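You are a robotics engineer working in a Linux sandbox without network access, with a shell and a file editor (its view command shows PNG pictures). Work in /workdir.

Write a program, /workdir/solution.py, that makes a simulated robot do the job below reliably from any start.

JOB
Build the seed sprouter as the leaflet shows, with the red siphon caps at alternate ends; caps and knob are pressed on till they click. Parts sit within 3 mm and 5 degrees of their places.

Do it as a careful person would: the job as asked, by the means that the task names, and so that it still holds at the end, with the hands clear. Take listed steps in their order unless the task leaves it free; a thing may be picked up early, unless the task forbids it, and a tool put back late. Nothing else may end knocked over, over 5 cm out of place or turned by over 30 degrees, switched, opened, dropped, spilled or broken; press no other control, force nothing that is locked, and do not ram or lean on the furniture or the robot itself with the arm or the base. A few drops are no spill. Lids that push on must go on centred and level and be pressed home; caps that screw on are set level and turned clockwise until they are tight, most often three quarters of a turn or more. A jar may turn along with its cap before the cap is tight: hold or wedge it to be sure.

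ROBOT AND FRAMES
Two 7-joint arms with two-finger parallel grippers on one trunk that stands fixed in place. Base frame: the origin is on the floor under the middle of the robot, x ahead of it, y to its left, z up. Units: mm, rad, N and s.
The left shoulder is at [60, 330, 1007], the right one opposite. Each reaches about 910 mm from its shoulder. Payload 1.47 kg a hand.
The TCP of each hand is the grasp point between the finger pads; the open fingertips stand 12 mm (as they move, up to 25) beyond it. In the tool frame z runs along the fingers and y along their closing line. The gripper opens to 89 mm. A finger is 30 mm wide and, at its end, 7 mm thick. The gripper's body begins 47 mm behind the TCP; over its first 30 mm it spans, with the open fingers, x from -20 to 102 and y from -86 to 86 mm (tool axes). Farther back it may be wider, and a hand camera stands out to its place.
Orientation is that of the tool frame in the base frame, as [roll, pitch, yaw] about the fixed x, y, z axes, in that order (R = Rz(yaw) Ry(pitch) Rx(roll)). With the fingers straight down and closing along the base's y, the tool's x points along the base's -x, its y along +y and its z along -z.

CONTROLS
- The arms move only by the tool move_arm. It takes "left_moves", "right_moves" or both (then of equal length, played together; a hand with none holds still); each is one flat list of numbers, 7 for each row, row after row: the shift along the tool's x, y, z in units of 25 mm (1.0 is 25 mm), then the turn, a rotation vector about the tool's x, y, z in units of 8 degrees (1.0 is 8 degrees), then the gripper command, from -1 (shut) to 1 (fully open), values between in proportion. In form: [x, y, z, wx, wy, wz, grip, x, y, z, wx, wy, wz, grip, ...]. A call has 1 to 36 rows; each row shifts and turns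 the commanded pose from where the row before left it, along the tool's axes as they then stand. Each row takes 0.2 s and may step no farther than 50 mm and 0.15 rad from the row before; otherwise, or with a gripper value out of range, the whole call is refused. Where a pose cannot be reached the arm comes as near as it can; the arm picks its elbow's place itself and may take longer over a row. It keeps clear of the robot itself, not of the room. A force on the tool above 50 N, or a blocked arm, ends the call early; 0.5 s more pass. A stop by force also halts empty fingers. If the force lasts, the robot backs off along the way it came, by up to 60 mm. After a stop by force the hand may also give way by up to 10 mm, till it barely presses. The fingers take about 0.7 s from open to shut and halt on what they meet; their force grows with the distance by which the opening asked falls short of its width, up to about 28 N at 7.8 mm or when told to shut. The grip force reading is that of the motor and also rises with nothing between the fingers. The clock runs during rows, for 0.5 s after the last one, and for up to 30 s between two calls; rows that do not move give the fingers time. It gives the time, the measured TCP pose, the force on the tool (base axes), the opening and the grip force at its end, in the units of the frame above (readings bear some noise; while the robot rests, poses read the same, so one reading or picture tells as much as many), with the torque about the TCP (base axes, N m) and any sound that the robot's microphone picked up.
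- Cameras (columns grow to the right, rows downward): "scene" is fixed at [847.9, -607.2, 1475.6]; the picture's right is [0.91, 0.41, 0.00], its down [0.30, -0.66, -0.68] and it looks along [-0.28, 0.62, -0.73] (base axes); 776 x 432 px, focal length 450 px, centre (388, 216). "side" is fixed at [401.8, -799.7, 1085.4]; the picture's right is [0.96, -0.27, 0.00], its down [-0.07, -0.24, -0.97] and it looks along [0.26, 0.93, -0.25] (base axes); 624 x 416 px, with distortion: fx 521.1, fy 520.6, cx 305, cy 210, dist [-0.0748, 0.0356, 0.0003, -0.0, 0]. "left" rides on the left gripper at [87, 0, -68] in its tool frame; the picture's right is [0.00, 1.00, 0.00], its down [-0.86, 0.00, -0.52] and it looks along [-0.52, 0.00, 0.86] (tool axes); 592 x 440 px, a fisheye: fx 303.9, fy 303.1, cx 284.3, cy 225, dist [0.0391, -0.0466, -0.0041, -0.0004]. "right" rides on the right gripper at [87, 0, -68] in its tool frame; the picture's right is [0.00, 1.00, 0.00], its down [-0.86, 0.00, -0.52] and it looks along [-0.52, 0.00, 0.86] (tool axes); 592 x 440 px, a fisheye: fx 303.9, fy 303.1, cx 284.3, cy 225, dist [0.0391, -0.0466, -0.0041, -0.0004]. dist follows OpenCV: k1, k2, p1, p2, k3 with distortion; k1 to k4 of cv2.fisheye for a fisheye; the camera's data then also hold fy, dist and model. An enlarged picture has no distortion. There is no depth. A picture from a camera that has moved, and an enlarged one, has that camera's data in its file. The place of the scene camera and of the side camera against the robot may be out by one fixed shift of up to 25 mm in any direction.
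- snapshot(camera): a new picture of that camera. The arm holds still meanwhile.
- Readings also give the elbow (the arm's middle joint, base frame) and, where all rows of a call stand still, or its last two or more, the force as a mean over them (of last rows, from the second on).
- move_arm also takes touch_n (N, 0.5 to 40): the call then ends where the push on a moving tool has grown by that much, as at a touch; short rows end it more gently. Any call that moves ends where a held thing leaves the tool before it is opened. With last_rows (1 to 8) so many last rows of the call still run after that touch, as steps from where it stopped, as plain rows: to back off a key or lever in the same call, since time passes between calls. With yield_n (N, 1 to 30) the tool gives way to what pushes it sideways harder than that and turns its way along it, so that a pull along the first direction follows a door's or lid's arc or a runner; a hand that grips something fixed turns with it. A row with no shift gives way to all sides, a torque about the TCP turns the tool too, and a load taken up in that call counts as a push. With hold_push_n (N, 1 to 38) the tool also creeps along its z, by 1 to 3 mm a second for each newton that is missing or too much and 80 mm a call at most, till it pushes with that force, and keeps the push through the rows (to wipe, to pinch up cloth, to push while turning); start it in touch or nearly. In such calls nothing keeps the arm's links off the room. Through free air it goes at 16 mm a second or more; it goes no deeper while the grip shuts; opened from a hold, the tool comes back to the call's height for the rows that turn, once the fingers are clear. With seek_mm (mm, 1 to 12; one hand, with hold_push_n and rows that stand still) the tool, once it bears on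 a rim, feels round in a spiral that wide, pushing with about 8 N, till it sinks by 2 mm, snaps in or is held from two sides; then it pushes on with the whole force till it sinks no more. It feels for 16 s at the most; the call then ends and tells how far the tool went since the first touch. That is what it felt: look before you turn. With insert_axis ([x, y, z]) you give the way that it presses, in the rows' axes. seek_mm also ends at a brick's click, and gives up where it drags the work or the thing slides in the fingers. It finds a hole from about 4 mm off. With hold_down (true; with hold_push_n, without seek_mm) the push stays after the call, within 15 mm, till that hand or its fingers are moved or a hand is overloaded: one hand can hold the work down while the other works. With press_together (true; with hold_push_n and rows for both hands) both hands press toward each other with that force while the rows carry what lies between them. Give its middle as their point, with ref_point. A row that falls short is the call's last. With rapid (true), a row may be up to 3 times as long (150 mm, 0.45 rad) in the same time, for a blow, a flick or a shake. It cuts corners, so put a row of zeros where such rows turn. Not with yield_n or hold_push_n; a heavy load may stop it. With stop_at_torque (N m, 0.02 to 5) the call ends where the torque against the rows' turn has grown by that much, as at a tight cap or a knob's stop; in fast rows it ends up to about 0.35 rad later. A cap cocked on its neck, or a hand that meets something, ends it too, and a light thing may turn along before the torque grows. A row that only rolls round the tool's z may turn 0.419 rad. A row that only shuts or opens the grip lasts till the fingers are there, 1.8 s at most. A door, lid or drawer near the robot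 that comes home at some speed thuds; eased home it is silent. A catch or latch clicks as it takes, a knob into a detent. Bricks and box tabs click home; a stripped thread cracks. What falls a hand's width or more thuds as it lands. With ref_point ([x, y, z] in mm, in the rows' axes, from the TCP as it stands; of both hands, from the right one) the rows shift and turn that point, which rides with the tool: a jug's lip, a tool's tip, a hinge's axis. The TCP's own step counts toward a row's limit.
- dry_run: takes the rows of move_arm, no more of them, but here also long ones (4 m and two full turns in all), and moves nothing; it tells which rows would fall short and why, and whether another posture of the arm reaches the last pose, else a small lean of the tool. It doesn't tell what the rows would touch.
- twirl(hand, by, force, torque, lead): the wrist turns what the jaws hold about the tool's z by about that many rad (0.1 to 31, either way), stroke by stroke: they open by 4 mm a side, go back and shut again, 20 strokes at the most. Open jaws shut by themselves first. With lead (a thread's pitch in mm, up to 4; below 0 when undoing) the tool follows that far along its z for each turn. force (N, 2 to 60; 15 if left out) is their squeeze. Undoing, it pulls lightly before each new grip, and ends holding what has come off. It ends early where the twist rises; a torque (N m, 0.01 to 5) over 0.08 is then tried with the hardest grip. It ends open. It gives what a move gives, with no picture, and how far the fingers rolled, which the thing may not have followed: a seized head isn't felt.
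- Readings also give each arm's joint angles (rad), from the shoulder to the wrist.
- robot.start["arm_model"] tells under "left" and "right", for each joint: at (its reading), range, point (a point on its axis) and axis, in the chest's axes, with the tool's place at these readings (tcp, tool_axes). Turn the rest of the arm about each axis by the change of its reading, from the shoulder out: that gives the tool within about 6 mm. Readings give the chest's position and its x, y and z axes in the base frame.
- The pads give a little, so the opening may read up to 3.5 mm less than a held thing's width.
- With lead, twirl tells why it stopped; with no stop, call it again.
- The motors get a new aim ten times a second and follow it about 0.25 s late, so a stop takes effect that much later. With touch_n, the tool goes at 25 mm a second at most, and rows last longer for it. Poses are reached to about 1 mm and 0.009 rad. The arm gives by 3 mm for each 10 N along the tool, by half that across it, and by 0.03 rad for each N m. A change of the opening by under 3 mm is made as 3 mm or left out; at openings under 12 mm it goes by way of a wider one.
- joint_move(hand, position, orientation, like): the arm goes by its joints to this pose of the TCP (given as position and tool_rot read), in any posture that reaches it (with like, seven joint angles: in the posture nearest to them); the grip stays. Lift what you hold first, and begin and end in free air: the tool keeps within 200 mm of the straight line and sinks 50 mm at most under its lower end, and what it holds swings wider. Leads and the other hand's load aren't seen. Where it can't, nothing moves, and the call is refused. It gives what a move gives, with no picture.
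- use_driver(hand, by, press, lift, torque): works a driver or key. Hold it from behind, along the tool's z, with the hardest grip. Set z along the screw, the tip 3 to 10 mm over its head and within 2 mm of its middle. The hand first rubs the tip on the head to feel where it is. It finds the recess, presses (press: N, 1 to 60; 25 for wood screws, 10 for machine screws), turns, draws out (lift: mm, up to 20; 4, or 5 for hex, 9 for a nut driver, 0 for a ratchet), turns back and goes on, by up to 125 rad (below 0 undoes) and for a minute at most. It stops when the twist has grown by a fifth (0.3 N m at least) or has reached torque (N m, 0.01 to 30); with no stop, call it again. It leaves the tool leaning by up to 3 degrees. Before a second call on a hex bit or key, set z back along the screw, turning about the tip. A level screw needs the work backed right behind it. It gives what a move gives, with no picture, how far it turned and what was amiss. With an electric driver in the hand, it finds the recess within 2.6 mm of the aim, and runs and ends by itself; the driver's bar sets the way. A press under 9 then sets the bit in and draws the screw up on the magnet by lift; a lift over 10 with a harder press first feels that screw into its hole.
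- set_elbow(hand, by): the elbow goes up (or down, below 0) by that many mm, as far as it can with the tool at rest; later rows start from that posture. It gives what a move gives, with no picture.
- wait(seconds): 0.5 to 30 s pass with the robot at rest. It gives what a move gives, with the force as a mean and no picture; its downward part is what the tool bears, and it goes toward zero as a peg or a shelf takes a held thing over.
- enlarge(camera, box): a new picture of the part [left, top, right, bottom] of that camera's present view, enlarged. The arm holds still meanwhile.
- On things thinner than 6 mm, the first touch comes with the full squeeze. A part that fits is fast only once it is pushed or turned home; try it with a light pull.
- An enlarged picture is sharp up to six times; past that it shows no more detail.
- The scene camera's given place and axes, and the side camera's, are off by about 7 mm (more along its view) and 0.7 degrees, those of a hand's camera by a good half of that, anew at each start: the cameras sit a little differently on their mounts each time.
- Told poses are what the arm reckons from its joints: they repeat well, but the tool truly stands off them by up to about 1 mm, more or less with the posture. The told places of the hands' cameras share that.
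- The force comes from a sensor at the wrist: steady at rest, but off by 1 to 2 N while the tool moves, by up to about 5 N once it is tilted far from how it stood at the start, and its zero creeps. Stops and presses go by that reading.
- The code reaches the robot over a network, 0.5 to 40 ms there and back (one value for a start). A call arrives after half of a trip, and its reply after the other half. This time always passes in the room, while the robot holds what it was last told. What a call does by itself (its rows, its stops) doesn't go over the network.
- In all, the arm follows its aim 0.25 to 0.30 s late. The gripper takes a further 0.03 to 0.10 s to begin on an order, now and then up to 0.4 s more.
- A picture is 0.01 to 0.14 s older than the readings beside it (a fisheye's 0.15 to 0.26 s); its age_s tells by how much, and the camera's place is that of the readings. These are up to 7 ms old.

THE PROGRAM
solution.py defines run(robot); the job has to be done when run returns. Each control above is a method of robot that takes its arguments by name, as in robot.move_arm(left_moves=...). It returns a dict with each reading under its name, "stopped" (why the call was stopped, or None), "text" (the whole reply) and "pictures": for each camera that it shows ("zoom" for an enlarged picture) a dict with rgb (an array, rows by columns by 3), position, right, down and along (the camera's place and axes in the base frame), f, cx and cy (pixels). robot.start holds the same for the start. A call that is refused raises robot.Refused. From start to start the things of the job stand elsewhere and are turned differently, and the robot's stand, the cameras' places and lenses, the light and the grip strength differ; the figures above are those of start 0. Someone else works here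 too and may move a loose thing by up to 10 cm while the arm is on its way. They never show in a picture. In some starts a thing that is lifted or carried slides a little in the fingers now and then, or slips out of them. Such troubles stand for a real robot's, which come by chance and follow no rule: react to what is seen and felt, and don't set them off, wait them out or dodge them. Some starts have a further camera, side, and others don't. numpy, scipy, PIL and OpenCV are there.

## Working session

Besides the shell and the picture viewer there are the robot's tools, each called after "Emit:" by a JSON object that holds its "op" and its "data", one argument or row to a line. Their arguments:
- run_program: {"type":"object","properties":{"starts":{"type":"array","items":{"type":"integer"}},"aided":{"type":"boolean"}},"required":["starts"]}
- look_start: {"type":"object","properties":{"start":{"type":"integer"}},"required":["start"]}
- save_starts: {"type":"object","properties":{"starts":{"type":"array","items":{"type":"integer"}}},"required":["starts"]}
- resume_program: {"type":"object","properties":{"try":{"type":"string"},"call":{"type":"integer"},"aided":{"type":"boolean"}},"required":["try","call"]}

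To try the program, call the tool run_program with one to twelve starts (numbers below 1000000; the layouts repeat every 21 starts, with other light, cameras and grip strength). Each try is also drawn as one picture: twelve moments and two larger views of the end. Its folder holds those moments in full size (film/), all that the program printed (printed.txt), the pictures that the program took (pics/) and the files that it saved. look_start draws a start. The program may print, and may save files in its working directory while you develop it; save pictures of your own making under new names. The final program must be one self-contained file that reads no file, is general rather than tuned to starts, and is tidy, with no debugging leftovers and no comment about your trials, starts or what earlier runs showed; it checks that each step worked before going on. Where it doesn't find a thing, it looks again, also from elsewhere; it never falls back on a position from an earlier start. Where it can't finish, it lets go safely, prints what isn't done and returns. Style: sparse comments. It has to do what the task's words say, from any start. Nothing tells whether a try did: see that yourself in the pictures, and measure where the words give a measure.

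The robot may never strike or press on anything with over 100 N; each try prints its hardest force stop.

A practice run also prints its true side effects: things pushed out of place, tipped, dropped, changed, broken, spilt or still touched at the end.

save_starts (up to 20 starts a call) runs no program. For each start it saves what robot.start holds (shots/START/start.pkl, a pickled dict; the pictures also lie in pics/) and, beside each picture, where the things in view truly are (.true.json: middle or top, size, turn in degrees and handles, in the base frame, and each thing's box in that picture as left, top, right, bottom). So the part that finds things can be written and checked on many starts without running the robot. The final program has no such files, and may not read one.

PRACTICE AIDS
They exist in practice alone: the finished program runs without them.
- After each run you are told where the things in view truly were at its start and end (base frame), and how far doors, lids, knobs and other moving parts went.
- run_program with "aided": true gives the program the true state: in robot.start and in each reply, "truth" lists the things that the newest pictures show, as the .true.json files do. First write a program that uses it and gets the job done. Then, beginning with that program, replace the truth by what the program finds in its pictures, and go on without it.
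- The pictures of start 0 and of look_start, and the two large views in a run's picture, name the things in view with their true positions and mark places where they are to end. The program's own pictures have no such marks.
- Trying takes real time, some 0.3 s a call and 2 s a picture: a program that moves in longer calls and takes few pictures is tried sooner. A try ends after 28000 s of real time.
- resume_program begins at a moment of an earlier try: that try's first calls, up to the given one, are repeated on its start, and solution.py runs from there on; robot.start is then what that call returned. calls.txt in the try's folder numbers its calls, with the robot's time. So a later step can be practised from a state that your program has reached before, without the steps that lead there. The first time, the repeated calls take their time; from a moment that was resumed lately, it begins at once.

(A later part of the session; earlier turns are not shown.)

```bash
cd /workdir/dev; cat f_plan.py; cat tracer.py; cat t.py
```

```text
# What stands where, and how the hands get to it.

ORDER = [TRAY, DIVIDER, CAP] * 3 + [TANK, LID, KNOB]
LEANS = (0, 8, -8, 16, -16, 24, -24, 32, 40)
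REGRASP = 1.3


class Part:
    def __init__(self, shape, T):
        self.shape, self.pose = shape, T
        self.known = False


def tool_on(grip, lean):
    """The tool's pose in a part's frame; a leaning hand holds a small part near the low corner of its pads."""
    x, y, z, yaw, room, _ = grip
    R = hand_down(yaw, lean)
    along = -np.sign(lean) * min(room, abs(lean))
    z += (PAD - abs(along)) * np.sin(np.radians(abs(lean)))
    return pose((x, y, z) - R @ (along, 0, TIP), R)


def tool_round(centre, height, yaw, lean):
    """The tool's pose that pinches the middle of a small part, at a height over the ground, from any side."""
    R, sin, cos = hand_down(yaw, lean), np.sin(np.radians(abs(lean))), np.cos(np.radians(lean))
    along = np.clip(PAD - (height - 1 - 3 * cos) / (sin + 1e-6), 0, 10)
    depth = (height - 1 - (PAD - along) * sin) / cos
    return pose(centre - R @ (-np.sign(lean) * along, 0, TIP - depth), R)


def lowest_tip(T):
    return apply(T, [(-PAD, 0, TIP), (PAD, 0, TIP)])[:, 2].min()


def opening_for(shape):
    return shape.width + (12 if shape is DIVIDER else 15)


class Scene:
    def __init__(self):
        self.board = None
        self.loose = []
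        self.holders, self.cloth = [], np.zeros((0, 2))
        self.stack, self.top = [], None
        self.divided = False

    @property
    def ground(self):
        return self.board[2, 3] + BOARD.height

    def stack_height(self):
        """How far the underside of the stack's top part is above the board."""
        return sum(shape.height - FOOT for shape in self.stack[:-1])

    def skyline(self):
        """A height that nothing on the board reaches."""
        return -np.inf if self.board is None else self.ground + self.stack_height() + BASIN.height

    def stack_box(self, depth=0.0):
        top = self.stack[-1].height + (PIN_TOP - LID.height) * (self.stack[-1] is LID) - depth
        below = self.stack_height()
        return self.top @ pose((0, 0, (top - below) / 2)), np.array([68, 48, (top + below) / 2])

    def stack_boxes(self):
        if not self.stack:
            return []
        shape = self.stack[-1]
        if shape is LID:
            return [self.stack_box(PIN_TOP - LID.height + 4)]
        walls = [((x, 0, 19), (1.5, 48, 19)) for x in (-66.5, 66.5)] + [((0, y, 19), (68, 1.5, 19)) for y in (-46.5, 46.5)]
        walls += [((0, 0, 19.5), (1.5, 45, 12))] * self.divided
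        return [self.stack_box(shape.height), *((self.top @ pose(c), np.array(half)) for c, half in walls)]

    def surfaces(self):
        """The board and the table under it."""
        return [BOARD.box(self.board), (self.board @ pose((250, 0, -50)), np.array([430.0, 900, 50]))]

    def room(self):
        """The leaflet behind the board, and the space beyond the board's ends."""
        leaflet = self.board @ pose((280, 0, 135), rot((0, np.radians(35), 0))), np.array([15.0, 200, 175])
        ends = [(self.board @ pose((0, y, 300)), np.array([500.0, 50, 400])) for y in (-700, 680)]
        return [leaflet, *ends]

    def obstacles(self, but=None):
        parts = [part.shape.box(part.pose) for part in self.loose if part is not but]
        return self.room() + self.stack_boxes() + parts

    def effort(self, arm, T, shape, rise, obstacles):
        """How awkward it is to come down to a tool pose; infinite where it can't be done."""
        strain = max(arm.strain(T), arm.strain(raised(T, rise)))
        if strain >= 1 or gaps(arm.bulk(T), self.surfaces() + self.holders).min() < 5:
            return np.inf
        room = gaps(arm.body(T, opening_for(shape)), obstacles).min()
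        if room < 1:
            return np.inf
        under = np.abs((self.cloth - apply(T, UP * TIP)[:2]) @ rot(UP * yaw_of(T @ pose(R=hand_down(0))))[:2, :2])
        snag = (under < (PAD + 4, opening_for(shape) / 2 + 10)).all(1).sum() / 25
        return strain ** 2 + 2 * ramp(room, 12, 0) ** 2 + 0.02 * abs(arm.twist(T) - 3) + snag

    def plan(self, part, targets, arms):
        """The effort of the easiest way to bring a part to one of the targets, and the way: arm, grasp and both poses."""
        shape, obstacles = part.shape, self.obstacles(part)
        best = np.inf, None
        for lean, arm, grip in itertools.product(LEANS, arms, shape.grips):
            G = tool_on(grip, lean)
            cost = abs(lean) / (5 if shape is LID else 25) + grip[-1]
            choice = []
            for poses, rise in (([part.pose], 45), (targets, 50)):
                if cost < best[0]:
                    poses = [T @ S for T in poses for S in shape.turns]
                    costs = [self.effort(arm, T @ G, shape, rise, obstacles) for T in poses]
                    cost += min(costs)
                    choice.append(poses[np.argmin(costs)])
            if cost < best[0]:
                best = cost, (arm, G, *choice)
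        return best

    def route(self, arm, B):
        """The lowest way to B on which the hand and its load stay in reach and clear of things."""
        A = arm.aim
        obstacles = self.obstacles(arm.load) + self.surfaces() + self.holders
        least = min(12, *(gaps(arm.volume(T), obstacles).min() - 1 for T in (A, B)))

        def clear(T, margin):
            return arm.strain(T) < 1 and gaps(arm.volume(T), obstacles).min() >= margin

        def lowest(T, floor):
            heights = floor + np.arange(0, 300, 15)
            return next((z for z in heights if clear(arm.within_reach(at_height(T, z)), 20)), floor)

        straight = [A, *arm.sweep(A, B)]
        for rise in (0, 40, 100, 170, 240):
            heights = [lowest(T, rise + (min(A[2, 3], B[2, 3]) if arm.load else T[2, 3])) for T in straight[1:-1]]
            heights = maximum_filter1d([A[2, 3], *heights, B[2, 3]], 3)
            way = [arm.within_reach(at_height(T, z)) for T, z in zip(straight, heights)] + [B]
            way = [T for P, Q in zip([A, *way], way) if np.abs(P - Q).max() > 1e-6 for T in between(P, Q, 45)]
            if all(clear(T, least) for T in way[:-1]):
                return way
        raise Trouble("there is no clear way for the hand")

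    def free_places(self, shape, yaws, but=None):
        """Poses all over the board, with the distance from each to the fixed things and to every loose part."""
        places = [at_height(self.board @ flat(x, y, 0, yaw), self.ground) for yaw in yaws
                  for y in np.arange(-330, 331, 10) for x in np.arange(-145, 140, 5 if shape in CONTAINERS else 10)]
        extent = np.abs(np.array([inv(self.board)[:3, :3] @ T[:3, :3] for T in places])) @ shape.half
        inside = np.abs(apply(inv(self.board), [T[:3, 3] for T in places]))[:, 0] + extent[:, 0] < BOARD.half[0] - 4
        places = [T for T, ok in zip(places, inside) if ok]
        boxes = [shape.box(T) for T in places]
        fixed = gaps(boxes, self.room() + self.holders + ([self.stack_box()] if self.stack else [])).min(1)
        return places, fixed, {part: gaps(boxes, [part.shape.box(part.pose)])[:, 0] for part in self.loose if part is not but}

    def seats(self, shape):
        """The poses in which a part belongs on the stack. A tray goes on the one below end for end."""
        below = self.stack[-1]
        if shape is CAP:
            return [self.top @ flat(*POST[:2], FLOOR - 0.6)]
        if shape in (DIVIDER, KNOB):
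            return [self.top @ flat(0, 0, FLOOR if shape is DIVIDER else LID.height)]
        return [self.top @ S @ flat(0, 0, below.height - FOOT, np.pi) for S in below.turns]

    def nearest(self, shape):
        parts = [part for part in self.loose if part.shape.kind is shape]
        return sorted(parts, key=lambda part: np.linalg.norm(part.pose[:2, 3] - self.top[:2, 3]))

    def rehearse(self, site, gone, arms):
        """The effort of the whole build at a site."""
        trial = copy.copy(self)
        trial.loose, trial.stack, trial.top = [part for part in self.loose if part not in gone], [BASIN], site
        total = 0
        for shape in ORDER:
            for part in trial.nearest(shape)[:1]:
                total += min(trial.plan(part, trial.seats(shape), arms)[0], 3)
                trial.loose.remove(part)
            if shape in STACKED:
                trial.top, trial.stack = trial.seats(shape)[0], [*trial.stack, shape]
        return total

    def building_site(self, basin, arms):
        """A place for the basin that both arms reach, and the small parts that are in its way."""
        places, fixed, apart = self.free_places(BASIN, np.radians([90, 60, 120, 0]), basin)
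        xy = np.array([T[:2, 3] for T in places])
        reach = np.max([np.linalg.norm(xy - arm.shoulder[:2], axis=1) for arm in arms], 0)
        cost = (np.maximum(reach - 620, 0) / 70) ** 3 + 0.5 * np.abs([T[0, 0] for T in places]) + 5 * ramp(fixed, 40, 15)
        near = {part: gap < (45 if part.shape is KNOB else 32) for part, gap in apart.items() if part.shape.round}
        for part, gap in apart.items():
            if part in near:
                cost += np.where(near[part], 1.2, 0.3 * ramp(gap, 70, 30))
            else:
                cost += 3 * ramp(gap, 35, 10) + 100 * (gap < 10)
        options = []
        for i in cheapest(cost, xy, 5):
            in_way = [part for part in near if near[part][i]]
            options.append((cost[i] + 0.5 * self.rehearse(places[i], [basin, *in_way], arms), places[i], in_way))
        return min(options, key=lambda option: option[0])[1:]

    def resting_places(self, part, arms, count=3, keep_off=()):
        """Free places on the board where a part can be put down and taken up again, the handiest first."""
        shape = part.shape
        places, fixed, apart = self.free_places(shape, np.arange(0, TURN / len(shape.turns) - 0.01, TURN / 8), part)
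        xy = np.array([T[:2, 3] for T in places])
        reach = np.min([np.linalg.norm(xy - arm.shoulder[:2], axis=1) for arm in arms], 0)
        gap = np.min([fixed, *apart.values()], 0)
        cost = ramp(reach, 570, 720) * 3 + 3 * ramp(gap, 45, 10) + np.linalg.norm(xy - part.pose[:2, 3], axis=1) / 300
        cost += 3 * (np.abs(apply(inv(self.board), [T[:3, 3] for T in places])[:, 0]) > BOARD.half[0] - 25)
        for box in [*keep_off, *([self.stack_box()] if self.stack else [])]:
            cost += 5 * ramp(gaps([shape.box(T) for T in places], [box])[:, 0], 70, 30)
        cost[gap < 8] = np.inf
        return [places[i] for i in cheapest(cost, np.c_[xy, [40 * yaw_of(T) for T in places]], count)]

    def handier_places(self, part, targets, arms, effort):
        """Places from which a part is brought to the targets with much less than the given effort."""
        places = self.resting_places(part, arms, 14)
        trial = copy.copy(self)
        trial.loose = [other for other in self.loose if other is not part]
        costs = [trial.plan(Part(part.shape, T), targets, arms)[0] for T in places]
        return [T for T, cost in zip(places, costs) if cost < min(effort - REGRASP, min(costs) + 0.6)]

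    def tipping(self, part, arms):
        """An arm and the tool's poses to take up a toppled cap or knob and to set it down turned toward upright."""
        shape, obstacles = part.shape, self.obstacles(part)
        centre, inverted = apply(part.pose, shape.middle), len(shape.turns) > 1
        places = [T[:3, 3] + shape.middle for T in self.resting_places(Part(shape.kind, part.pose), arms, 8)]
        best = 8, None
        for arm, (first, last) in itertools.product(arms, ((47, -28), (-28, 47))):
            yaws = range(0, 360, 15) if inverted else [np.degrees(yaw_of(part.pose)) + 180 * (first < last)]
            takes = [tool_round(centre, shape.half[2], yaw, first) for yaw in yaws]
            costs = [self.effort(arm, A, shape, 45, obstacles) for A in takes]
            A = takes[np.argmin(costs)]
            for place, yaw in itertools.product(places if min(costs) < best[0] else [], range(0, 360, 30)):
                B = pose(place, hand_down(yaw, last)) @ pose(-apply(inv(A), centre))
                B = raised(B, max(0, self.ground - lowest_tip(B)))
                ends = [B, tool_round(place, shape.half[0], yaw, first)] if inverted else [B]
                cost = min(costs) + sum(self.effort(arm, T, shape, 45, obstacles) for T in ends)
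                if cost < best[0]:
                    best = cost, (arm, A, B)
        return best[1]


def cheapest(cost, where, count):
    """The indices of the lowest costs at places that lie apart."""
    cost, best = cost.copy(), []
    while len(best) < count and cost.min() < np.inf:
        best.append(np.argmin(cost))
        cost[np.linalg.norm(where - where[best[-1]], axis=1) < 28] = np.inf
    return best


# ---- development tracer ----
import pickle as _pickle, time as _time, traceback as _tb
DEG = np.array([1, 1, 1, 57.3, 57.3, 57.3])
_LOG = {"calls": [], "notes": [], "fits": []}


def _fmt(a):
    if isinstance(a, np.ndarray):
        return "[" + " ".join("%.1f" % x for x in a.ravel()) + "]"
    if isinstance(a, (float, np.floating)):
        return "%.2f" % a
    if isinstance(a, dict):
        return "{" + ", ".join("%s: %s" % (k, _fmt(v)) for k, v in a.items()) + "}"
    if isinstance(a, (list, tuple)):
        return "(" + " ".join(map(_fmt, a)) + ")"
    return str(a)


def note(*a, view=None, fit=None, shape=None):
    line = "%d " % len(_LOG["calls"]) + " ".join(map(_fmt, a))
    if view is not None:
        line += " <%d>" % len(_LOG["fits"])
        _LOG["fits"].append(dict(call=view.picture.get("_call"), camera=view.camera, hand=view.hand, pose=fit.pose, balance=view.balance,
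                                 shape=shape.name, line=line, edges=fit.edges, support=fit.support))
    _LOG["notes"].append(line)


class _Spy:
    def __init__(self, robot):
        self._robot, self.start, self.Refused = robot, robot.start, robot.Refused
        _LOG["start"] = robot.start

    def __getattr__(self, name):
        def call(**kw):
            try:
                reply = getattr(self._robot, name)(**kw)
            except self.Refused as e:
                _LOG["calls"].append((name, kw, {"refused": str(e)}))
                note("REFUSED", str(e))
                raise
            kept = dict(reply)
            kept["pictures"] = {k: {**p, "rgb": cv2.imencode(".png", p["rgb"])[1]} for k, p in (reply.get("pictures") or {}).items()}
            for p in (reply.get("pictures") or {}).values():
                p["_call"] = len(_LOG["calls"])
            _LOG["calls"].append((name, kw, kept))
            return reply
        return call


_run = run


def run(robot):
    t0 = _time.process_time()
    try:
        _run(_Spy(robot))
    except Exception:
        note("CRASH", _tb.format_exc())
        print(_tb.format_exc()[-600:])
    print("calls", len(_LOG["calls"]), "pictures", sum(c[0] in ("snapshot", "enlarge") for c in _LOG["calls"]),
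          "cpu %.0f" % (_time.process_time() - t0))
    open("notes.txt", "w").write("\n".join(_LOG["notes"]) + "\n")
    _pickle.dump(_LOG, open("log.pkl", "wb"))
import pickle,glob,sys,os
for f in sorted(glob.glob('/workdir/dev/[a-h]_*.py')): exec(compile(open(f).read(),f,'exec'))
np.set_printoptions(precision=2,suppress=True,linewidth=170)
def draw(view,shape,T,fit=None,scale=1,img=None,gamma=0.7):
    im=(255*(view.rgb/255).clip(0,1)**gamma).astype('uint8') if img is None else img
    if scale!=1 and img is None: im=cv2.resize(im,None,fx=scale,fy=scale,interpolation=cv2.INTER_CUBIC)
    idx=edge_clues(view,shape,T,2,())[4]
    for i in idx:
        a,b=[(view.project(apply(T,p))+.5)*scale-.5 for p in (shape.start[i]*.75+shape.end[i]*.25,shape.start[i]*.25+shape.end[i]*.75)]
        cv2.line(im,tuple(np.int32(a*16)),tuple(np.int32(b*16)),(255,0,255),1,cv2.LINE_AA,4)
    return im
def show(ims,cols,size=None,out='/tmp/m.png'):
    if size: ims=[cv2.resize(i,(size,int(size*i.shape[0]/i.shape[1])),interpolation=cv2.INTER_AREA) for i in ims]
    h=max(i.shape[0] for i in ims); w=max(i.shape[1] for i in ims)
    W=np.zeros((h*((len(ims)+cols-1)//cols),w*cols,3),'uint8')
    for k,i in enumerate(ims): W[k//cols*h:k//cols*h+i.shape[0],k%cols*w:k%cols*w+i.shape[1]]=i
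    cv2.imwrite(out,W[...,::-1])
def things(L):
    T={(t['name'],tuple(t['centre'])):t for l in L for t in l[4]}
    return [t for k,t in sorted(T.items())]
def tpose(t): return flat(*t['centre'][:2],t['centre'][2]-t['size'][2]/2,np.radians(t['yaw']))
D=[1,1,1,57.3,57.3,57.3]
def rect(v,T,x0,x1,y0,y1,z,k=14,g=5):
    xs,ys=np.meshgrid(np.arange(x0,x1,1/k),np.arange(y1,y0,-1/k))
    im=v.sample(v.project(apply(T,np.dstack([xs,ys,xs*0+z]))))
    im=(255*(im/np.percentile(im,99.9)).clip(0,1)**.8).astype('uint8')
    for x in range(int(x0),int(x1)):
        if x%g==0: im[::4,int((x-x0)*k)]=(255,0,255)
    for y in range(int(y0)+1,int(y1)):
        if y%g==0: im[int((y1-y)*k),::4]=(255,0,255)
    return im
def fcal(L,h):
    l=[l for l in L if l[0]=='fingers' and l[1]==h][0]
    C=inv(l[2])@camera_pose(l[3]); v=View(l[3],C)
    f=Fit([v],FINGERS,np.eye(4),spread(8,8,.4,.4),(12,8,5,3,1.5,1))
    return inv(C)@inv(f.pose)@C
DEG=np.array(D)
def note(*a,**k): pass
SH={s.name:s for s in (BASIN,TRAY,TANK,LID,DIVIDER,CAP,KNOB)}
def load(run):
    return pickle.load(open(glob.glob(f'/workdir/runs/{run}/log.pkl')[0],'rb'))
def pic(L,call):
    p=dict(list(L['calls'][call][2]['pictures'].values())[0]); p['rgb']=cv2.imdecode(p['rgb'],1); return p
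def fitview(L,i):
    f=L['fits'][i]; return View(pic(L,f['call']),f['camera'],f['hand'],f.get('balance',bal(L,f['call']))),SH[f['shape']],f['pose']
def drawfit(L,i,size=500,crop=None):
    v,sh,T=fitview(L,i); im=draw(v,sh,T,scale=2)
    if crop:
        c=(v.project(apply(T,sh.middle))*2).astype(int); x,y=np.clip(c-crop,0,np.array(im.shape[1::-1])-2*crop); im=im[y:y+2*crop,x:x+2*crop]
    im=cv2.resize(im,(size,int(size*im.shape[0]/im.shape[1])),interpolation=cv2.INTER_AREA)
    cv2.putText(im,'%d %s'%(i,L['fits'][i]['line'][:34]),(4,14),0,.45,(255,255,0),1); return im

def bal(L,call):
    h=L['calls'][call][1]['camera']
    if ('bal',h) not in L:
        k=[i for i,c in enumerate(L['calls']) if c[0]=='snapshot' and c[1]['camera']==h][0]
        rgb=pic(L,k)['rgb'].reshape(-1,3)+1.
        grey = rgb[(rgb.max(1) < 1.35 * rgb.min(1)) & (rgb[:, 1] > np.median(rgb[:, 1])) & (rgb.max(1) < 250)]
        L['bal',h]=np.median(grey.mean(1, keepdims=True) / grey, 0)
    return L['bal',h]
NM={'drip basin':BASIN,'seed tray':TRAY,'water tank':TANK,'sprouter lid':LID,'divider':DIVIDER,'siphon cap':CAP,'lid knob':KNOB}
class Fake:
    def __init__(s,L): s.L,s.start,s.k=L,L['start'],0
    def _p(s,key):
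        s.k+=1; return {'pictures':{key:pic(s.L,s.k-1)}}
    def snapshot(s,camera): return s._p(camera)
    def enlarge(s,camera,box): return s._p('zoom')
def surveys(L):
    "arms, [(call, views, truth)]"
    r=Fake(L); arms={h:Arm(r,h) for h in('left','right')}; C=L['calls']
    def at(k,h):
        j=max(i for i in range(k) if C[i][0] in('move_arm','joint_move') and 'stopped' in C[i][2]); arms[h].read(C[j][2]); r.k=k
    for n in L['notes']:
        w=n.split()
        if len(w)>2 and w[1]=='fingers': at(int(w[0])-1,w[2]); arms[w[2]].calibrated=arms[w[2]].calibrate()
    out=[]; prev=0
    for n in L['notes']:
        w=n.split()
        if len(w)>2 and w[1]=='survey':
            V=[]; truth={}; eyes=[]
            for k in range(int(w[0])-1,prev-1,-1):
                if C[k][0]=='snapshot':
                    h=C[k][1]['camera']; at(k,h)
                    if arms[h].tcp[2,3]<985 or arms[h].gap<80: break
                    if any(np.linalg.norm(arms[h].tcp[:3,3]-e)<5 for e in eyes): continue
                    eyes.append(arms[h].tcp[:3,3]); V.append(arms[h].look())
                    for t in C[k][2].get('truth',[]): truth[t['name'],tuple(t['centre'])]=t
            out.append((int(w[0]),V[::-1],list(truth.values()))); prev=int(w[0])
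    return arms,out
```

```bash
cd /workdir/dev; cat g_job.py
```

```text
# The job.

OVERLOOKS = np.array([(-110, -340), (-10, -220), (-110, -80), (-110, 80), (0, 200), (-110, 340), (0, 450)])
DITHER = ((0, 0, 0), (0, 0, 0), (1.3, 0, 0), (-1.3, 0, 0), (0, 1.3, 0), (0, -1.3, 0))
GOOD_FIT = 0.28


class Job:
    def __init__(self, robot):
        self.robot = robot
        self.arms = [Arm(robot, "right"), Arm(robot, "left")]
        self.scene = Scene()
        self.done = []
        self.doubtful = []

    # Moving.

    def go(self, arm, T):
        way = self.scene.route(arm, T) if self.scene.board is not None else arm.sweep(arm.aim, T)
        if arm.follow(way):
            raise Trouble(f"the {arm.name} hand was stopped on its way")

    def go_home(self, arm):
        if np.linalg.norm(arm.aim[:3, 3] - arm.home[:3, 3]) > 20:
            try:
                self.go(arm, arm.home)
            except Trouble:
                if arm.stopped or arm.tcp[2, 3] < self.scene.skyline() + 70:
                    raise
                arm.unwind()
        if arm.skew.max() > 0.5:
            arm.unwind()

    def travel(self, arm, T):
        for other in self.arms:
            if other is not arm or arm.skew[[0, 2]].max() > 1.5:
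                self.go_home(other)
        self.go(arm, T)

    def clear_pose(self, arm, T):
        """The pose nearest above T in which the hand is in reach and well clear of things."""
        for rise in range(0, 250, 10):
            P = arm.within_reach(raised(T, rise))
            if arm.strain(P) < 1 and gaps(arm.volume(P), self.scene.obstacles(arm.load)).min() > 10:
                return P
        raise Trouble("there is no place to look from")

    def nearer_arm(self, xy):
        return min(self.arms, key=lambda arm: np.linalg.norm(arm.shoulder[:2] - xy))

    # Looking.

    def overlook(self, xy, arm=None):
        arm = arm or self.nearer_arm(xy)
        R = hand_down(180, 31)
        arm.opening = OPEN
        self.travel(arm, arm.within_reach(pose((*xy, 1130) - R @ arm.mount[:3, 3], R)))
        if not arm.calibrated:
            arm.calibrated = arm.calibrate()
        return arm.look()

    def survey(self):
        """Looks the table over, twice if need be, and finds the stack and the parts that are still to be fitted."""
        scene, views = self.scene, []
        wanted = Counter([BASIN, *ORDER]) - Counter(self.done)
        if scene.board is None:
            for arm in self.arms:
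                self.go_home(arm)
            views = [self.overlook((600, 300)), self.overlook((600, -200))]
            scene.board = find_board(views)
        for places in (OVERLOOKS, OVERLOOKS[::-1] * (-1, 1) - (110, 70)):
            for x, y in places:
                xy = apply(scene.board, (x, y, 0))[:2]
                if all(np.linalg.norm(view.eye[:2] - xy) > 60 for view in views):
                    views.append(self.overlook(xy))
            if scene.stack:
                scene.top = find_stack(views, scene.stack[-1], scene.top)
            found = find_parts(views, scene.board, wanted, scene.stack_box() if scene.stack else None)
            if all(len(found[shape]) >= wanted[shape] for shape in wanted):
                break
        for poses in found.values():
            poses.sort(key=lambda T: sum(np.linalg.norm(T[:2, 3] - xy) < 12 for xy in self.doubtful))
        scene.loose = [Part(shape, T) for shape, poses in found.items() for T in poses[:wanted[shape]]]
        note("survey", scene.board[:3, 3], {s.name: [T[:3, 3].round() for T in v] for s, v in found.items()})  #dbg
        if not scene.holders:
            scene.holders = [(at_height(T, scene.ground + 4), np.array([6.0, 38, 4])) for T in found[DIVIDER][:3]]

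    def ground(self, arm):
        """The board's height as this arm knows it, and how uncertain that is."""
        return (self.scene.ground, 2.5) if arm.ground is None else (arm.ground, 0.4)

    def refit(self, arm, part, view):
        """Measures a loose part in a close picture."""
        shape, (ground, doubt) = part.shape, self.ground(arm)
        boxes = [p.shape.box(p.pose) for p in self.scene.loose if p is not part] + self.scene.stack_boxes()
        if abs(part.floor - ground) > 8:
            ground, doubt = part.floor, 3
        if shape.round:
            fit = fit_round(view, shape, part.pose, ground, doubt, boxes, part.known)
        elif shape in CONTAINERS and tilt_of(part.pose) > 5:
            fit = Fit([view], shape, part.pose, spread(8, 5, 4, 5), CLOSE, boxes)
        else:
            fit = Fit([view], shape, flat(*part.pose[:2, 3], ground, yaw_of(part.pose)), spread(8, doubt, 0.5, 5), CLOSE, boxes)
        note("refit", shape.name, fit.score, fit.count, fit.pose[:3, 3], offset(part.pose, fit.pose) * DEG, view=view, fit=fit, shape=shape)  #dbg
        if fit.score < GOOD_FIT:
            self.doubtful.append(part.pose[:2, 3])
            raise Trouble(f"the {shape.name} is not where it was seen")
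        part.pose = fit.pose
        if shape is TRAY and not part.known:
            sign = post_end(view, part.pose)
            note("post", sign)  #dbg
            part.known = abs(sign) > 0.12
            if sign < 0:
                part.pose = part.pose @ flat(0, 0, 0, np.pi)
        else:
            part.known = True

    def inspect(self, arm, part, R, aside=0.0):
        """Looks at a loose part from close by, with the hand's axes at R."""
        shape = part.shape
        top = part.centre + UP * shape.height / 2
        distance = 60 if shape.round else 85 if shape is DIVIDER else 125
        arm.opening = opening_for(shape) if shape.round else 60 if shape is DIVIDER else OPEN
        self.travel(arm, self.clear_pose(arm, pose(top - R @ (aside + 12 * (not shape.round), 0, distance), R)))
        self.refit(arm, part, arm.look(shape.corners(part.pose), 14))

    def look_at_stack(self, arm, near):
        """A picture from a place near a pose from which the stack's top shows past the load."""
        scene = self.scene
        rim = apply(scene.top, np.c_[outline(68, 48, 0, 0, 8, 6), np.full(28, scene.stack[-1].height)])
        best = -1, None
        for x, y, z in itertools.product((0, -40, -80, 40), (0, -60, 60, -120, 120), (0, 40)):
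            T = raised(shifted(near, unit(near[:3, :2].T * (1, 1, 0)).T @ (x, y)), z)
            if arm.strain(T) < 0.97 and gaps(arm.volume(T), scene.obstacles(arm.load)).min() > 8:
                view = arm.view(arm.lens, T)
                seen = view.shows(view.project(rim), 25) & ~view.hidden(rim, view.hand)
                best = max(best, (seen.mean() - np.linalg.norm((x, y, z)) / 400, T), key=lambda option: option[0])
        self.travel(arm, near if best[1] is None else best[1])
        return arm.look(rim, 10)

    def fit_top(self, arm, view):
        scene, (ground, doubt) = self.scene, self.ground(arm)
        guess = flat(*scene.top[:2, 3], ground + scene.stack_height(), yaw_of(scene.top))
        fit = Fit([view], scene.stack[-1], guess, spread(5, doubt + 0.3, 0.3, 3), CLOSE[1:])
        note("stack", scene.stack[-1].name, fit.score, fit.count, fit.pose[:3, 3], offset(scene.top, fit.pose) * DEG, view=view, fit=fit, shape=scene.stack[-1])  #dbg
        if fit.score > 0.4:
            scene.top = flat(*fit.pose[:3, 3], yaw_of(fit.pose))
            if arm.axis is None or np.linalg.norm(arm.axis - scene.top[:2, 3]) > 5:
                arm.axis = scene.top[:2, 3]
        return fit.score > 0.4

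    def seek_stack(self, arm):
        scene = self.scene
        views = [self.overlook(scene.top[:2, 3] + (0, y), arm) for y in (-80, 80)]
        scene.top = find_stack(views, scene.stack[-1], scene.top)

    def measure_load(self, arm, suspicious=False):
        """Measures how the held part sits between the pads; a small slide needs clear evidence."""
        shape = arm.load.shape
        if not arm.holds(shape):
            raise Trouble(f"the {shape.name} slipped out of the fingers")
        guess = arm.tcp @ arm.held
        view = arm.look() if shape.half[0] > 20 else arm.look(shape.corners(guess), 6)
        view.hand = hand_boxes(arm.tcp, shape.width - 1)
        pinch = pose((0, 0, 7 - TIP)) @ arm.held
        fits = [Fit([view], shape, guess, seen_from(pinch, np.diag(np.r_[x, 0.4, z, np.radians([0.7, pitch, 0.7])] ** -2.0)), reaches)
                for x, z, pitch, reaches in ((0.7, 0.3, 0.8, (2, 1.5, 1)), (4, 4, 9, (10, 7, 5, 3, 1.5, 1)))]
        for fit in fits: note("load", shape.name, fit.score, fit.merit, fit.count, arm.gap, offset(np.eye(4), pose((0, 0, 7 - TIP)) @ inv(arm.tcp) @ fit.pose @ inv(arm.held) @ pose((0, 0, TIP - 7))) * DEG, view=view, fit=fit, shape=shape)  #dbg
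        slid = fits[1].merit > fits[0].merit * (1 if suspicious else 1.2) + 2
        if slid: note("SLID")  #dbg
        arm.held = inv(arm.tcp) @ fits[int(slid)].pose

    # Taking up and putting down.

    def grasp(self, arm, part, G):
        """Pinches a part with the tool at G in its frame, and lifts it. Beside a low one the fingers feel for the ground."""
        scene, shape, rise = self.scene, part.shape, 30
        note("take", shape.name, arm.name, 180 - tilt_of(part.pose @ G), (part.pose @ G)[:3, 3])  #dbg
        arm.opening = opening_for(shape)
        self.travel(arm, raised(part.pose @ G, rise))
        view = arm.look() if shape.half[0] > 20 else arm.look(shape.corners(part.pose), 6)
        self.refit(arm, part, view)
        T = part.pose @ G
        arm.align(raised(T, rise), 0.8)
        if shape.round or shape is LID:
            depth = lowest_tip(T) - part.floor - (LID.height if shape is LID else 0)
            if arm.lower(rise - 8, 6, 5) or not arm.lower(depth + 14, 3, 1.5):
                raise Trouble(f"the fingers did not come down beside the {shape.name}")
            felt = arm.tcp[2, 3] + depth - T[2, 3]
            note("felt", felt, part.floor + felt, arm.force)  #dbg
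            if shape is CAP and not part.toppled and abs(part.floor + felt - scene.ground) < 6:
                arm.ground = part.floor + felt
                self.refit(arm, part, view)
            T = at_height(part.pose @ G, T[2, 3] + felt)
            arm.align(T, 0.8)
        elif arm.lower(rise, 6, 5):
            raise Trouble(f"the fingers did not come down beside the {shape.name}")
        arm.grip(0)
        note("gripped", arm.gap, arm.force, offset(T, arm.tcp) * DEG)  #dbg
        if not arm.holds(shape):
            raise Trouble(f"the fingers missed the {shape.name}")
        miss = offset(arm.tcp, part.pose @ G)
        arm.load, arm.held = part, nudge(miss * (1, 0, 1, 0, 1, 0)) @ inv(G)
        if arm.shift(UP * (30 if shape.round else 40), step=10):
            raise Trouble(f"the {shape.name} did not come up")

    def take(self, part, targets, regrasp=True):
        """Picks a part up in a grasp that can also set it on one of the targets; gives the arm."""
        scene, looked = self.scene, []
        for attempt in range(14):
            effort, plan = (np.inf, None) if part.toppled else scene.plan(part, targets, self.arms)
            arm, G, P, _ = plan or (self.nearer_arm(part.centre[:2]), None, None, None)
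            if arm not in looked or not part.known:
                R = (P @ G)[:3, :3] if plan else hand_down(180, 20)
                self.inspect(arm, part, R, 15 * (looked.count(arm) % 3))
                looked.append(arm)
                continue
            if part.toppled:
                self.tip(part)
                continue
            places = scene.handier_places(part, targets, self.arms, effort) if regrasp and effort > REGRASP else []
            if places:
                self.move(part, places)
                regrasp, looked = False, []
            elif plan:
                self.grasp(arm, part, inv(part.pose) @ P @ G)
                self.measure_load(arm)  #dbg
                return arm
            elif not (regrasp and self.make_room(part)):
                break
        raise Trouble(f"no grasp serves for the {part.shape.name}")

    def placing(self, arm, targets):
        """The handiest of the poses that the held part may take."""
        shape = arm.load.shape
        obstacles = self.scene.obstacles(arm.load)
        poses = [T @ S for T in targets for S in shape.turns]
        costs = [self.scene.effort(arm, T @ inv(arm.held), shape, 45, obstacles) for T in poses]
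        if min(costs, default=np.inf) == np.inf:
            raise Trouble(f"the {shape.name} can't be set down as it is held")
        return poses[np.argmin(costs)]

    def let_go(self, arm, rise):
        shape = arm.load.shape
        arm.load = None
        arm.grip(opening_for(shape))
        arm.shift(UP * rise, step=10)

    def set_down(self, arm, T):
        """Lowers the held part until it touches the board, the tool ending in T, and lets it go."""
        part = arm.load
        arm.align(raised(T, 30), 1.0)
        if arm.lower(20, 5, 5):
            self.scene.loose.append(Part(part.shape, T @ arm.held))
            raise Trouble(f"something is in the way of the {part.shape.name}")
        arm.lower(22)
        part.pose = arm.tcp @ arm.held
        note("put", part.pose[:3, 3], arm.force)  #dbg
        self.let_go(arm, 35)

    def put_down(self, arm, places):
        Q = self.placing(arm, places)
        self.travel(arm, raised(Q @ inv(arm.held), 40))
        self.measure_load(arm)
        self.set_down(arm, Q @ inv(arm.held))

    def move(self, part, places):
        self.put_down(self.take(part, places, False), places)

    def make_room(self, part):
        """Moves the nearest neighbour away from a part; tells whether there was one."""
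        scene, box = self.scene, part.shape.box(part.pose)
        apart = {other: gaps([box], [other.shape.box(other.pose)])[0, 0] for other in scene.loose
                 if other is not part and other.shape is not DIVIDER}
        for other in sorted(apart, key=apart.get):
            places = scene.resting_places(other, self.arms, keep_off=[box]) if apart[other] < 50 else []
            if places and scene.plan(other, places, self.arms)[1]:
                self.move(other, places)
                return True
        return False

    def tip(self, part):
        """Turns a cap or knob that isn't upright by a quarter, or brings it to a place where that can be done."""
        arm, A, B = self.scene.tipping(part, self.arms)
        self.grasp(arm, part, inv(part.pose) @ A)
        self.travel(arm, raised(B, 40))
        self.set_down(arm, B)
        part.pose, part.known = flat(*part.centre[:2], self.scene.ground), False

    # Fitting.

    def insert(self, arm, T, hover):
        """Lowers the held part onto its seat, the tool ending in T; tells whether it went home."""
        shape = arm.load.shape
        entry = {CAP: 15, DIVIDER: 34, KNOB: 15}.get(shape, 10)
        self.travel(arm, raised(T, hover))
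        arm.align(raised(T, hover), 1.0)
        if arm.lower(hover - entry, 5, 5):
            return False
        arm.align(raised(T, entry))
        arm.heard = ""

        def seated():
            return arm.tcp[2, 3] - T[2, 3] < (3.5 if shape.round else 2)

        def clicked():
            return "snap" in arm.heard or "click" in arm.heard

        touched = arm.lower(entry + 7, 4, 1.5)
        note("touch", shape.name, arm.tcp[:3, 3] - T[:3, 3], arm.force)  #dbg
        if not (touched and (seated() or arm.press(12 if shape.round else 5, seated))):
            return False
        home = not shape.round or arm.press(34, clicked)
        note("pressed", shape.name, home, arm.tcp[:3, 3] - T[:3, 3], arm.force)  #dbg
        return home

    def fit_on(self, arm):
        """Sets the held part in its place on the stack; gives that place."""
        scene, shape = self.scene, arm.load.shape
        hover = {CAP: 45, DIVIDER: 48, KNOB: 28}.get(shape, 30)
        for attempt, dither in enumerate(DITHER):
            Q = self.placing(arm, scene.seats(shape))
            seat = inv(scene.top) @ Q
            if not self.fit_top(arm, self.look_at_stack(arm, raised(Q @ inv(arm.held), hover))):
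                self.seek_stack(next(other for other in self.arms if other is not arm))
                continue
            self.measure_load(arm, attempt > 0)
            Q = scene.top @ seat
            T = Q @ inv(arm.held) @ pose(dither)
            if self.insert(arm, T, hover) and arm.holds(shape):
                if shape in STACKED:
                    plumb = np.r_[np.clip(arm.axis - scene.top[:2, 3], -1.5, 1.5), 0]
                    note("plumb", plumb)  #dbg
                    Q = shifted(Q, plumb)
                    arm.align(at_height(Q @ inv(arm.held), arm.tcp[2, 3]), 0.4)
                self.let_go(arm, hover)
                return Q
            note("RETRY")  #dbg
            arm.follow([at_height(arm.aim, T[2, 3] + hover)], step=10)
        raise Trouble(f"the {shape.name} does not go home")

    def check(self, arm, part):
        """Looks whether a part that was let go has stayed on its seat, and notes where it is if not."""
        scene, shape, seat = self.scene, part.shape, part.pose
        before = scene.top, scene.stack
        if shape in STACKED:
            scene.top, scene.stack = seat, [*scene.stack, shape]
            boxes, trust, limit = [], spread(3, 3, 3, 3), 2.8
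        else:
            boxes, trust, limit = scene.stack_boxes()[1:], spread(2, 1.5, 1, 1), 4.5
        for rise in (20, 60):
            view = self.look_at_stack(arm, raised(arm.aim, rise))
            fit = Fit([view], shape, seat, trust, CLOSE[2:], boxes)
            note("check", shape.name, fit.score, fit.count, offset(seat, fit.pose) * DEG, view=view, fit=fit, shape=shape)  #dbg
            if fit.score > 0.2 and max(fit.pose[2, 3] - seat[2, 3], tilt_of(fit.pose)) < limit:
                return True
        scene.top, scene.stack = before
        if fit.score < GOOD_FIT:
            raise Trouble(f"the {shape.name} did not stay in its place")
        part.pose = fit.pose
        return False

    # The steps.

    def set_up_basin(self):
        scene = self.scene
        basin = next((part for part in scene.loose if part.shape is BASIN), None)
        if not basin:
            raise Trouble("the drip basin is not in sight")
        site, in_way = scene.building_site(basin, self.arms)
        for part in in_way:
            self.move(part, scene.resting_places(part, self.arms, keep_off=[BASIN.box(site)]))
        self.put_down(self.take(basin, [site]), [site])
        scene.loose.remove(basin)
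        scene.stack, scene.top = [BASIN], flat(*basin.pose[:3, 3], yaw_of(basin.pose))

    def add(self, shape):
        scene = self.scene
        part = next(iter(scene.nearest(shape)), None)
        if not part:
            raise Trouble(f"no {shape.name} is in sight")
        for _ in range(2):
            arm = self.take(part, scene.seats(shape))
            part.pose = self.fit_on(arm)
            scene.loose.remove(part)
            if self.check(arm, part):
                return
            scene.loose.append(part)
        raise Trouble(f"the {shape.name} does not stay in its place")

    def put_away(self, arm):
        """Frees a hand of its load: a divider goes back into its holder, other parts onto the board."""
        part = arm.load
        if part.shape is DIVIDER:
            for dither in DITHER:
                self.measure_load(arm, True)
                T = part.pose @ inv(arm.held) @ pose(dither)
                if self.insert(arm, T, 48):
                    break
                arm.follow([at_height(arm.aim, T[2, 3] + 48)], step=10)
            arm.lower(55)
            self.let_go(arm, 35)
        else:
            self.put_down(arm, self.scene.resting_places(part, [arm], 12))

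    def free_hands(self):
        for arm in self.arms:
            if arm.load and not arm.holds(arm.load.shape):
                arm.load = None
            with contextlib.suppress(Trouble):
                if not arm.load and arm.opening == 0:
                    arm.grip(min(arm.gap + 12, OPEN))
                if arm.aim[2, 3] < 1000:
                    arm.follow([arm.within_reach(raised(arm.aim, 40))], step=10)
            if arm.load:
                self.put_away(arm)

    def build(self):
        steps = [BASIN, *ORDER]
        failures, known = 0, False
        while len(self.done) < len(steps):
            shape = steps[len(self.done)]
            try:
                if not known:
                    self.free_hands()
                    self.survey()
                known = False
                if shape is BASIN:
                    self.set_up_basin()
                else:
                    self.add(shape)
                self.done.append(shape)
                failures, known = 0, True
            except (Trouble, self.robot.Refused) as trouble:
                note("TROUBLE", trouble)  #dbg
                print("trouble:", trouble)  #dbg
                failures += 1
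                if failures > 4:
                    left = ", ".join(shape.name for shape in steps[len(self.done):])
                    print(f"Stopped, as {trouble}. Not fitted: {left}.")
                    return

    def withdraw(self):
        for step in (self.free_hands, self.free_hands, *(functools.partial(self.go_home, arm) for arm in self.arms)):
            with contextlib.suppress(Trouble, self.robot.Refused):
                step()


def run(robot):
    job = Job(robot)
    job.build()
    job.withdraw()
```

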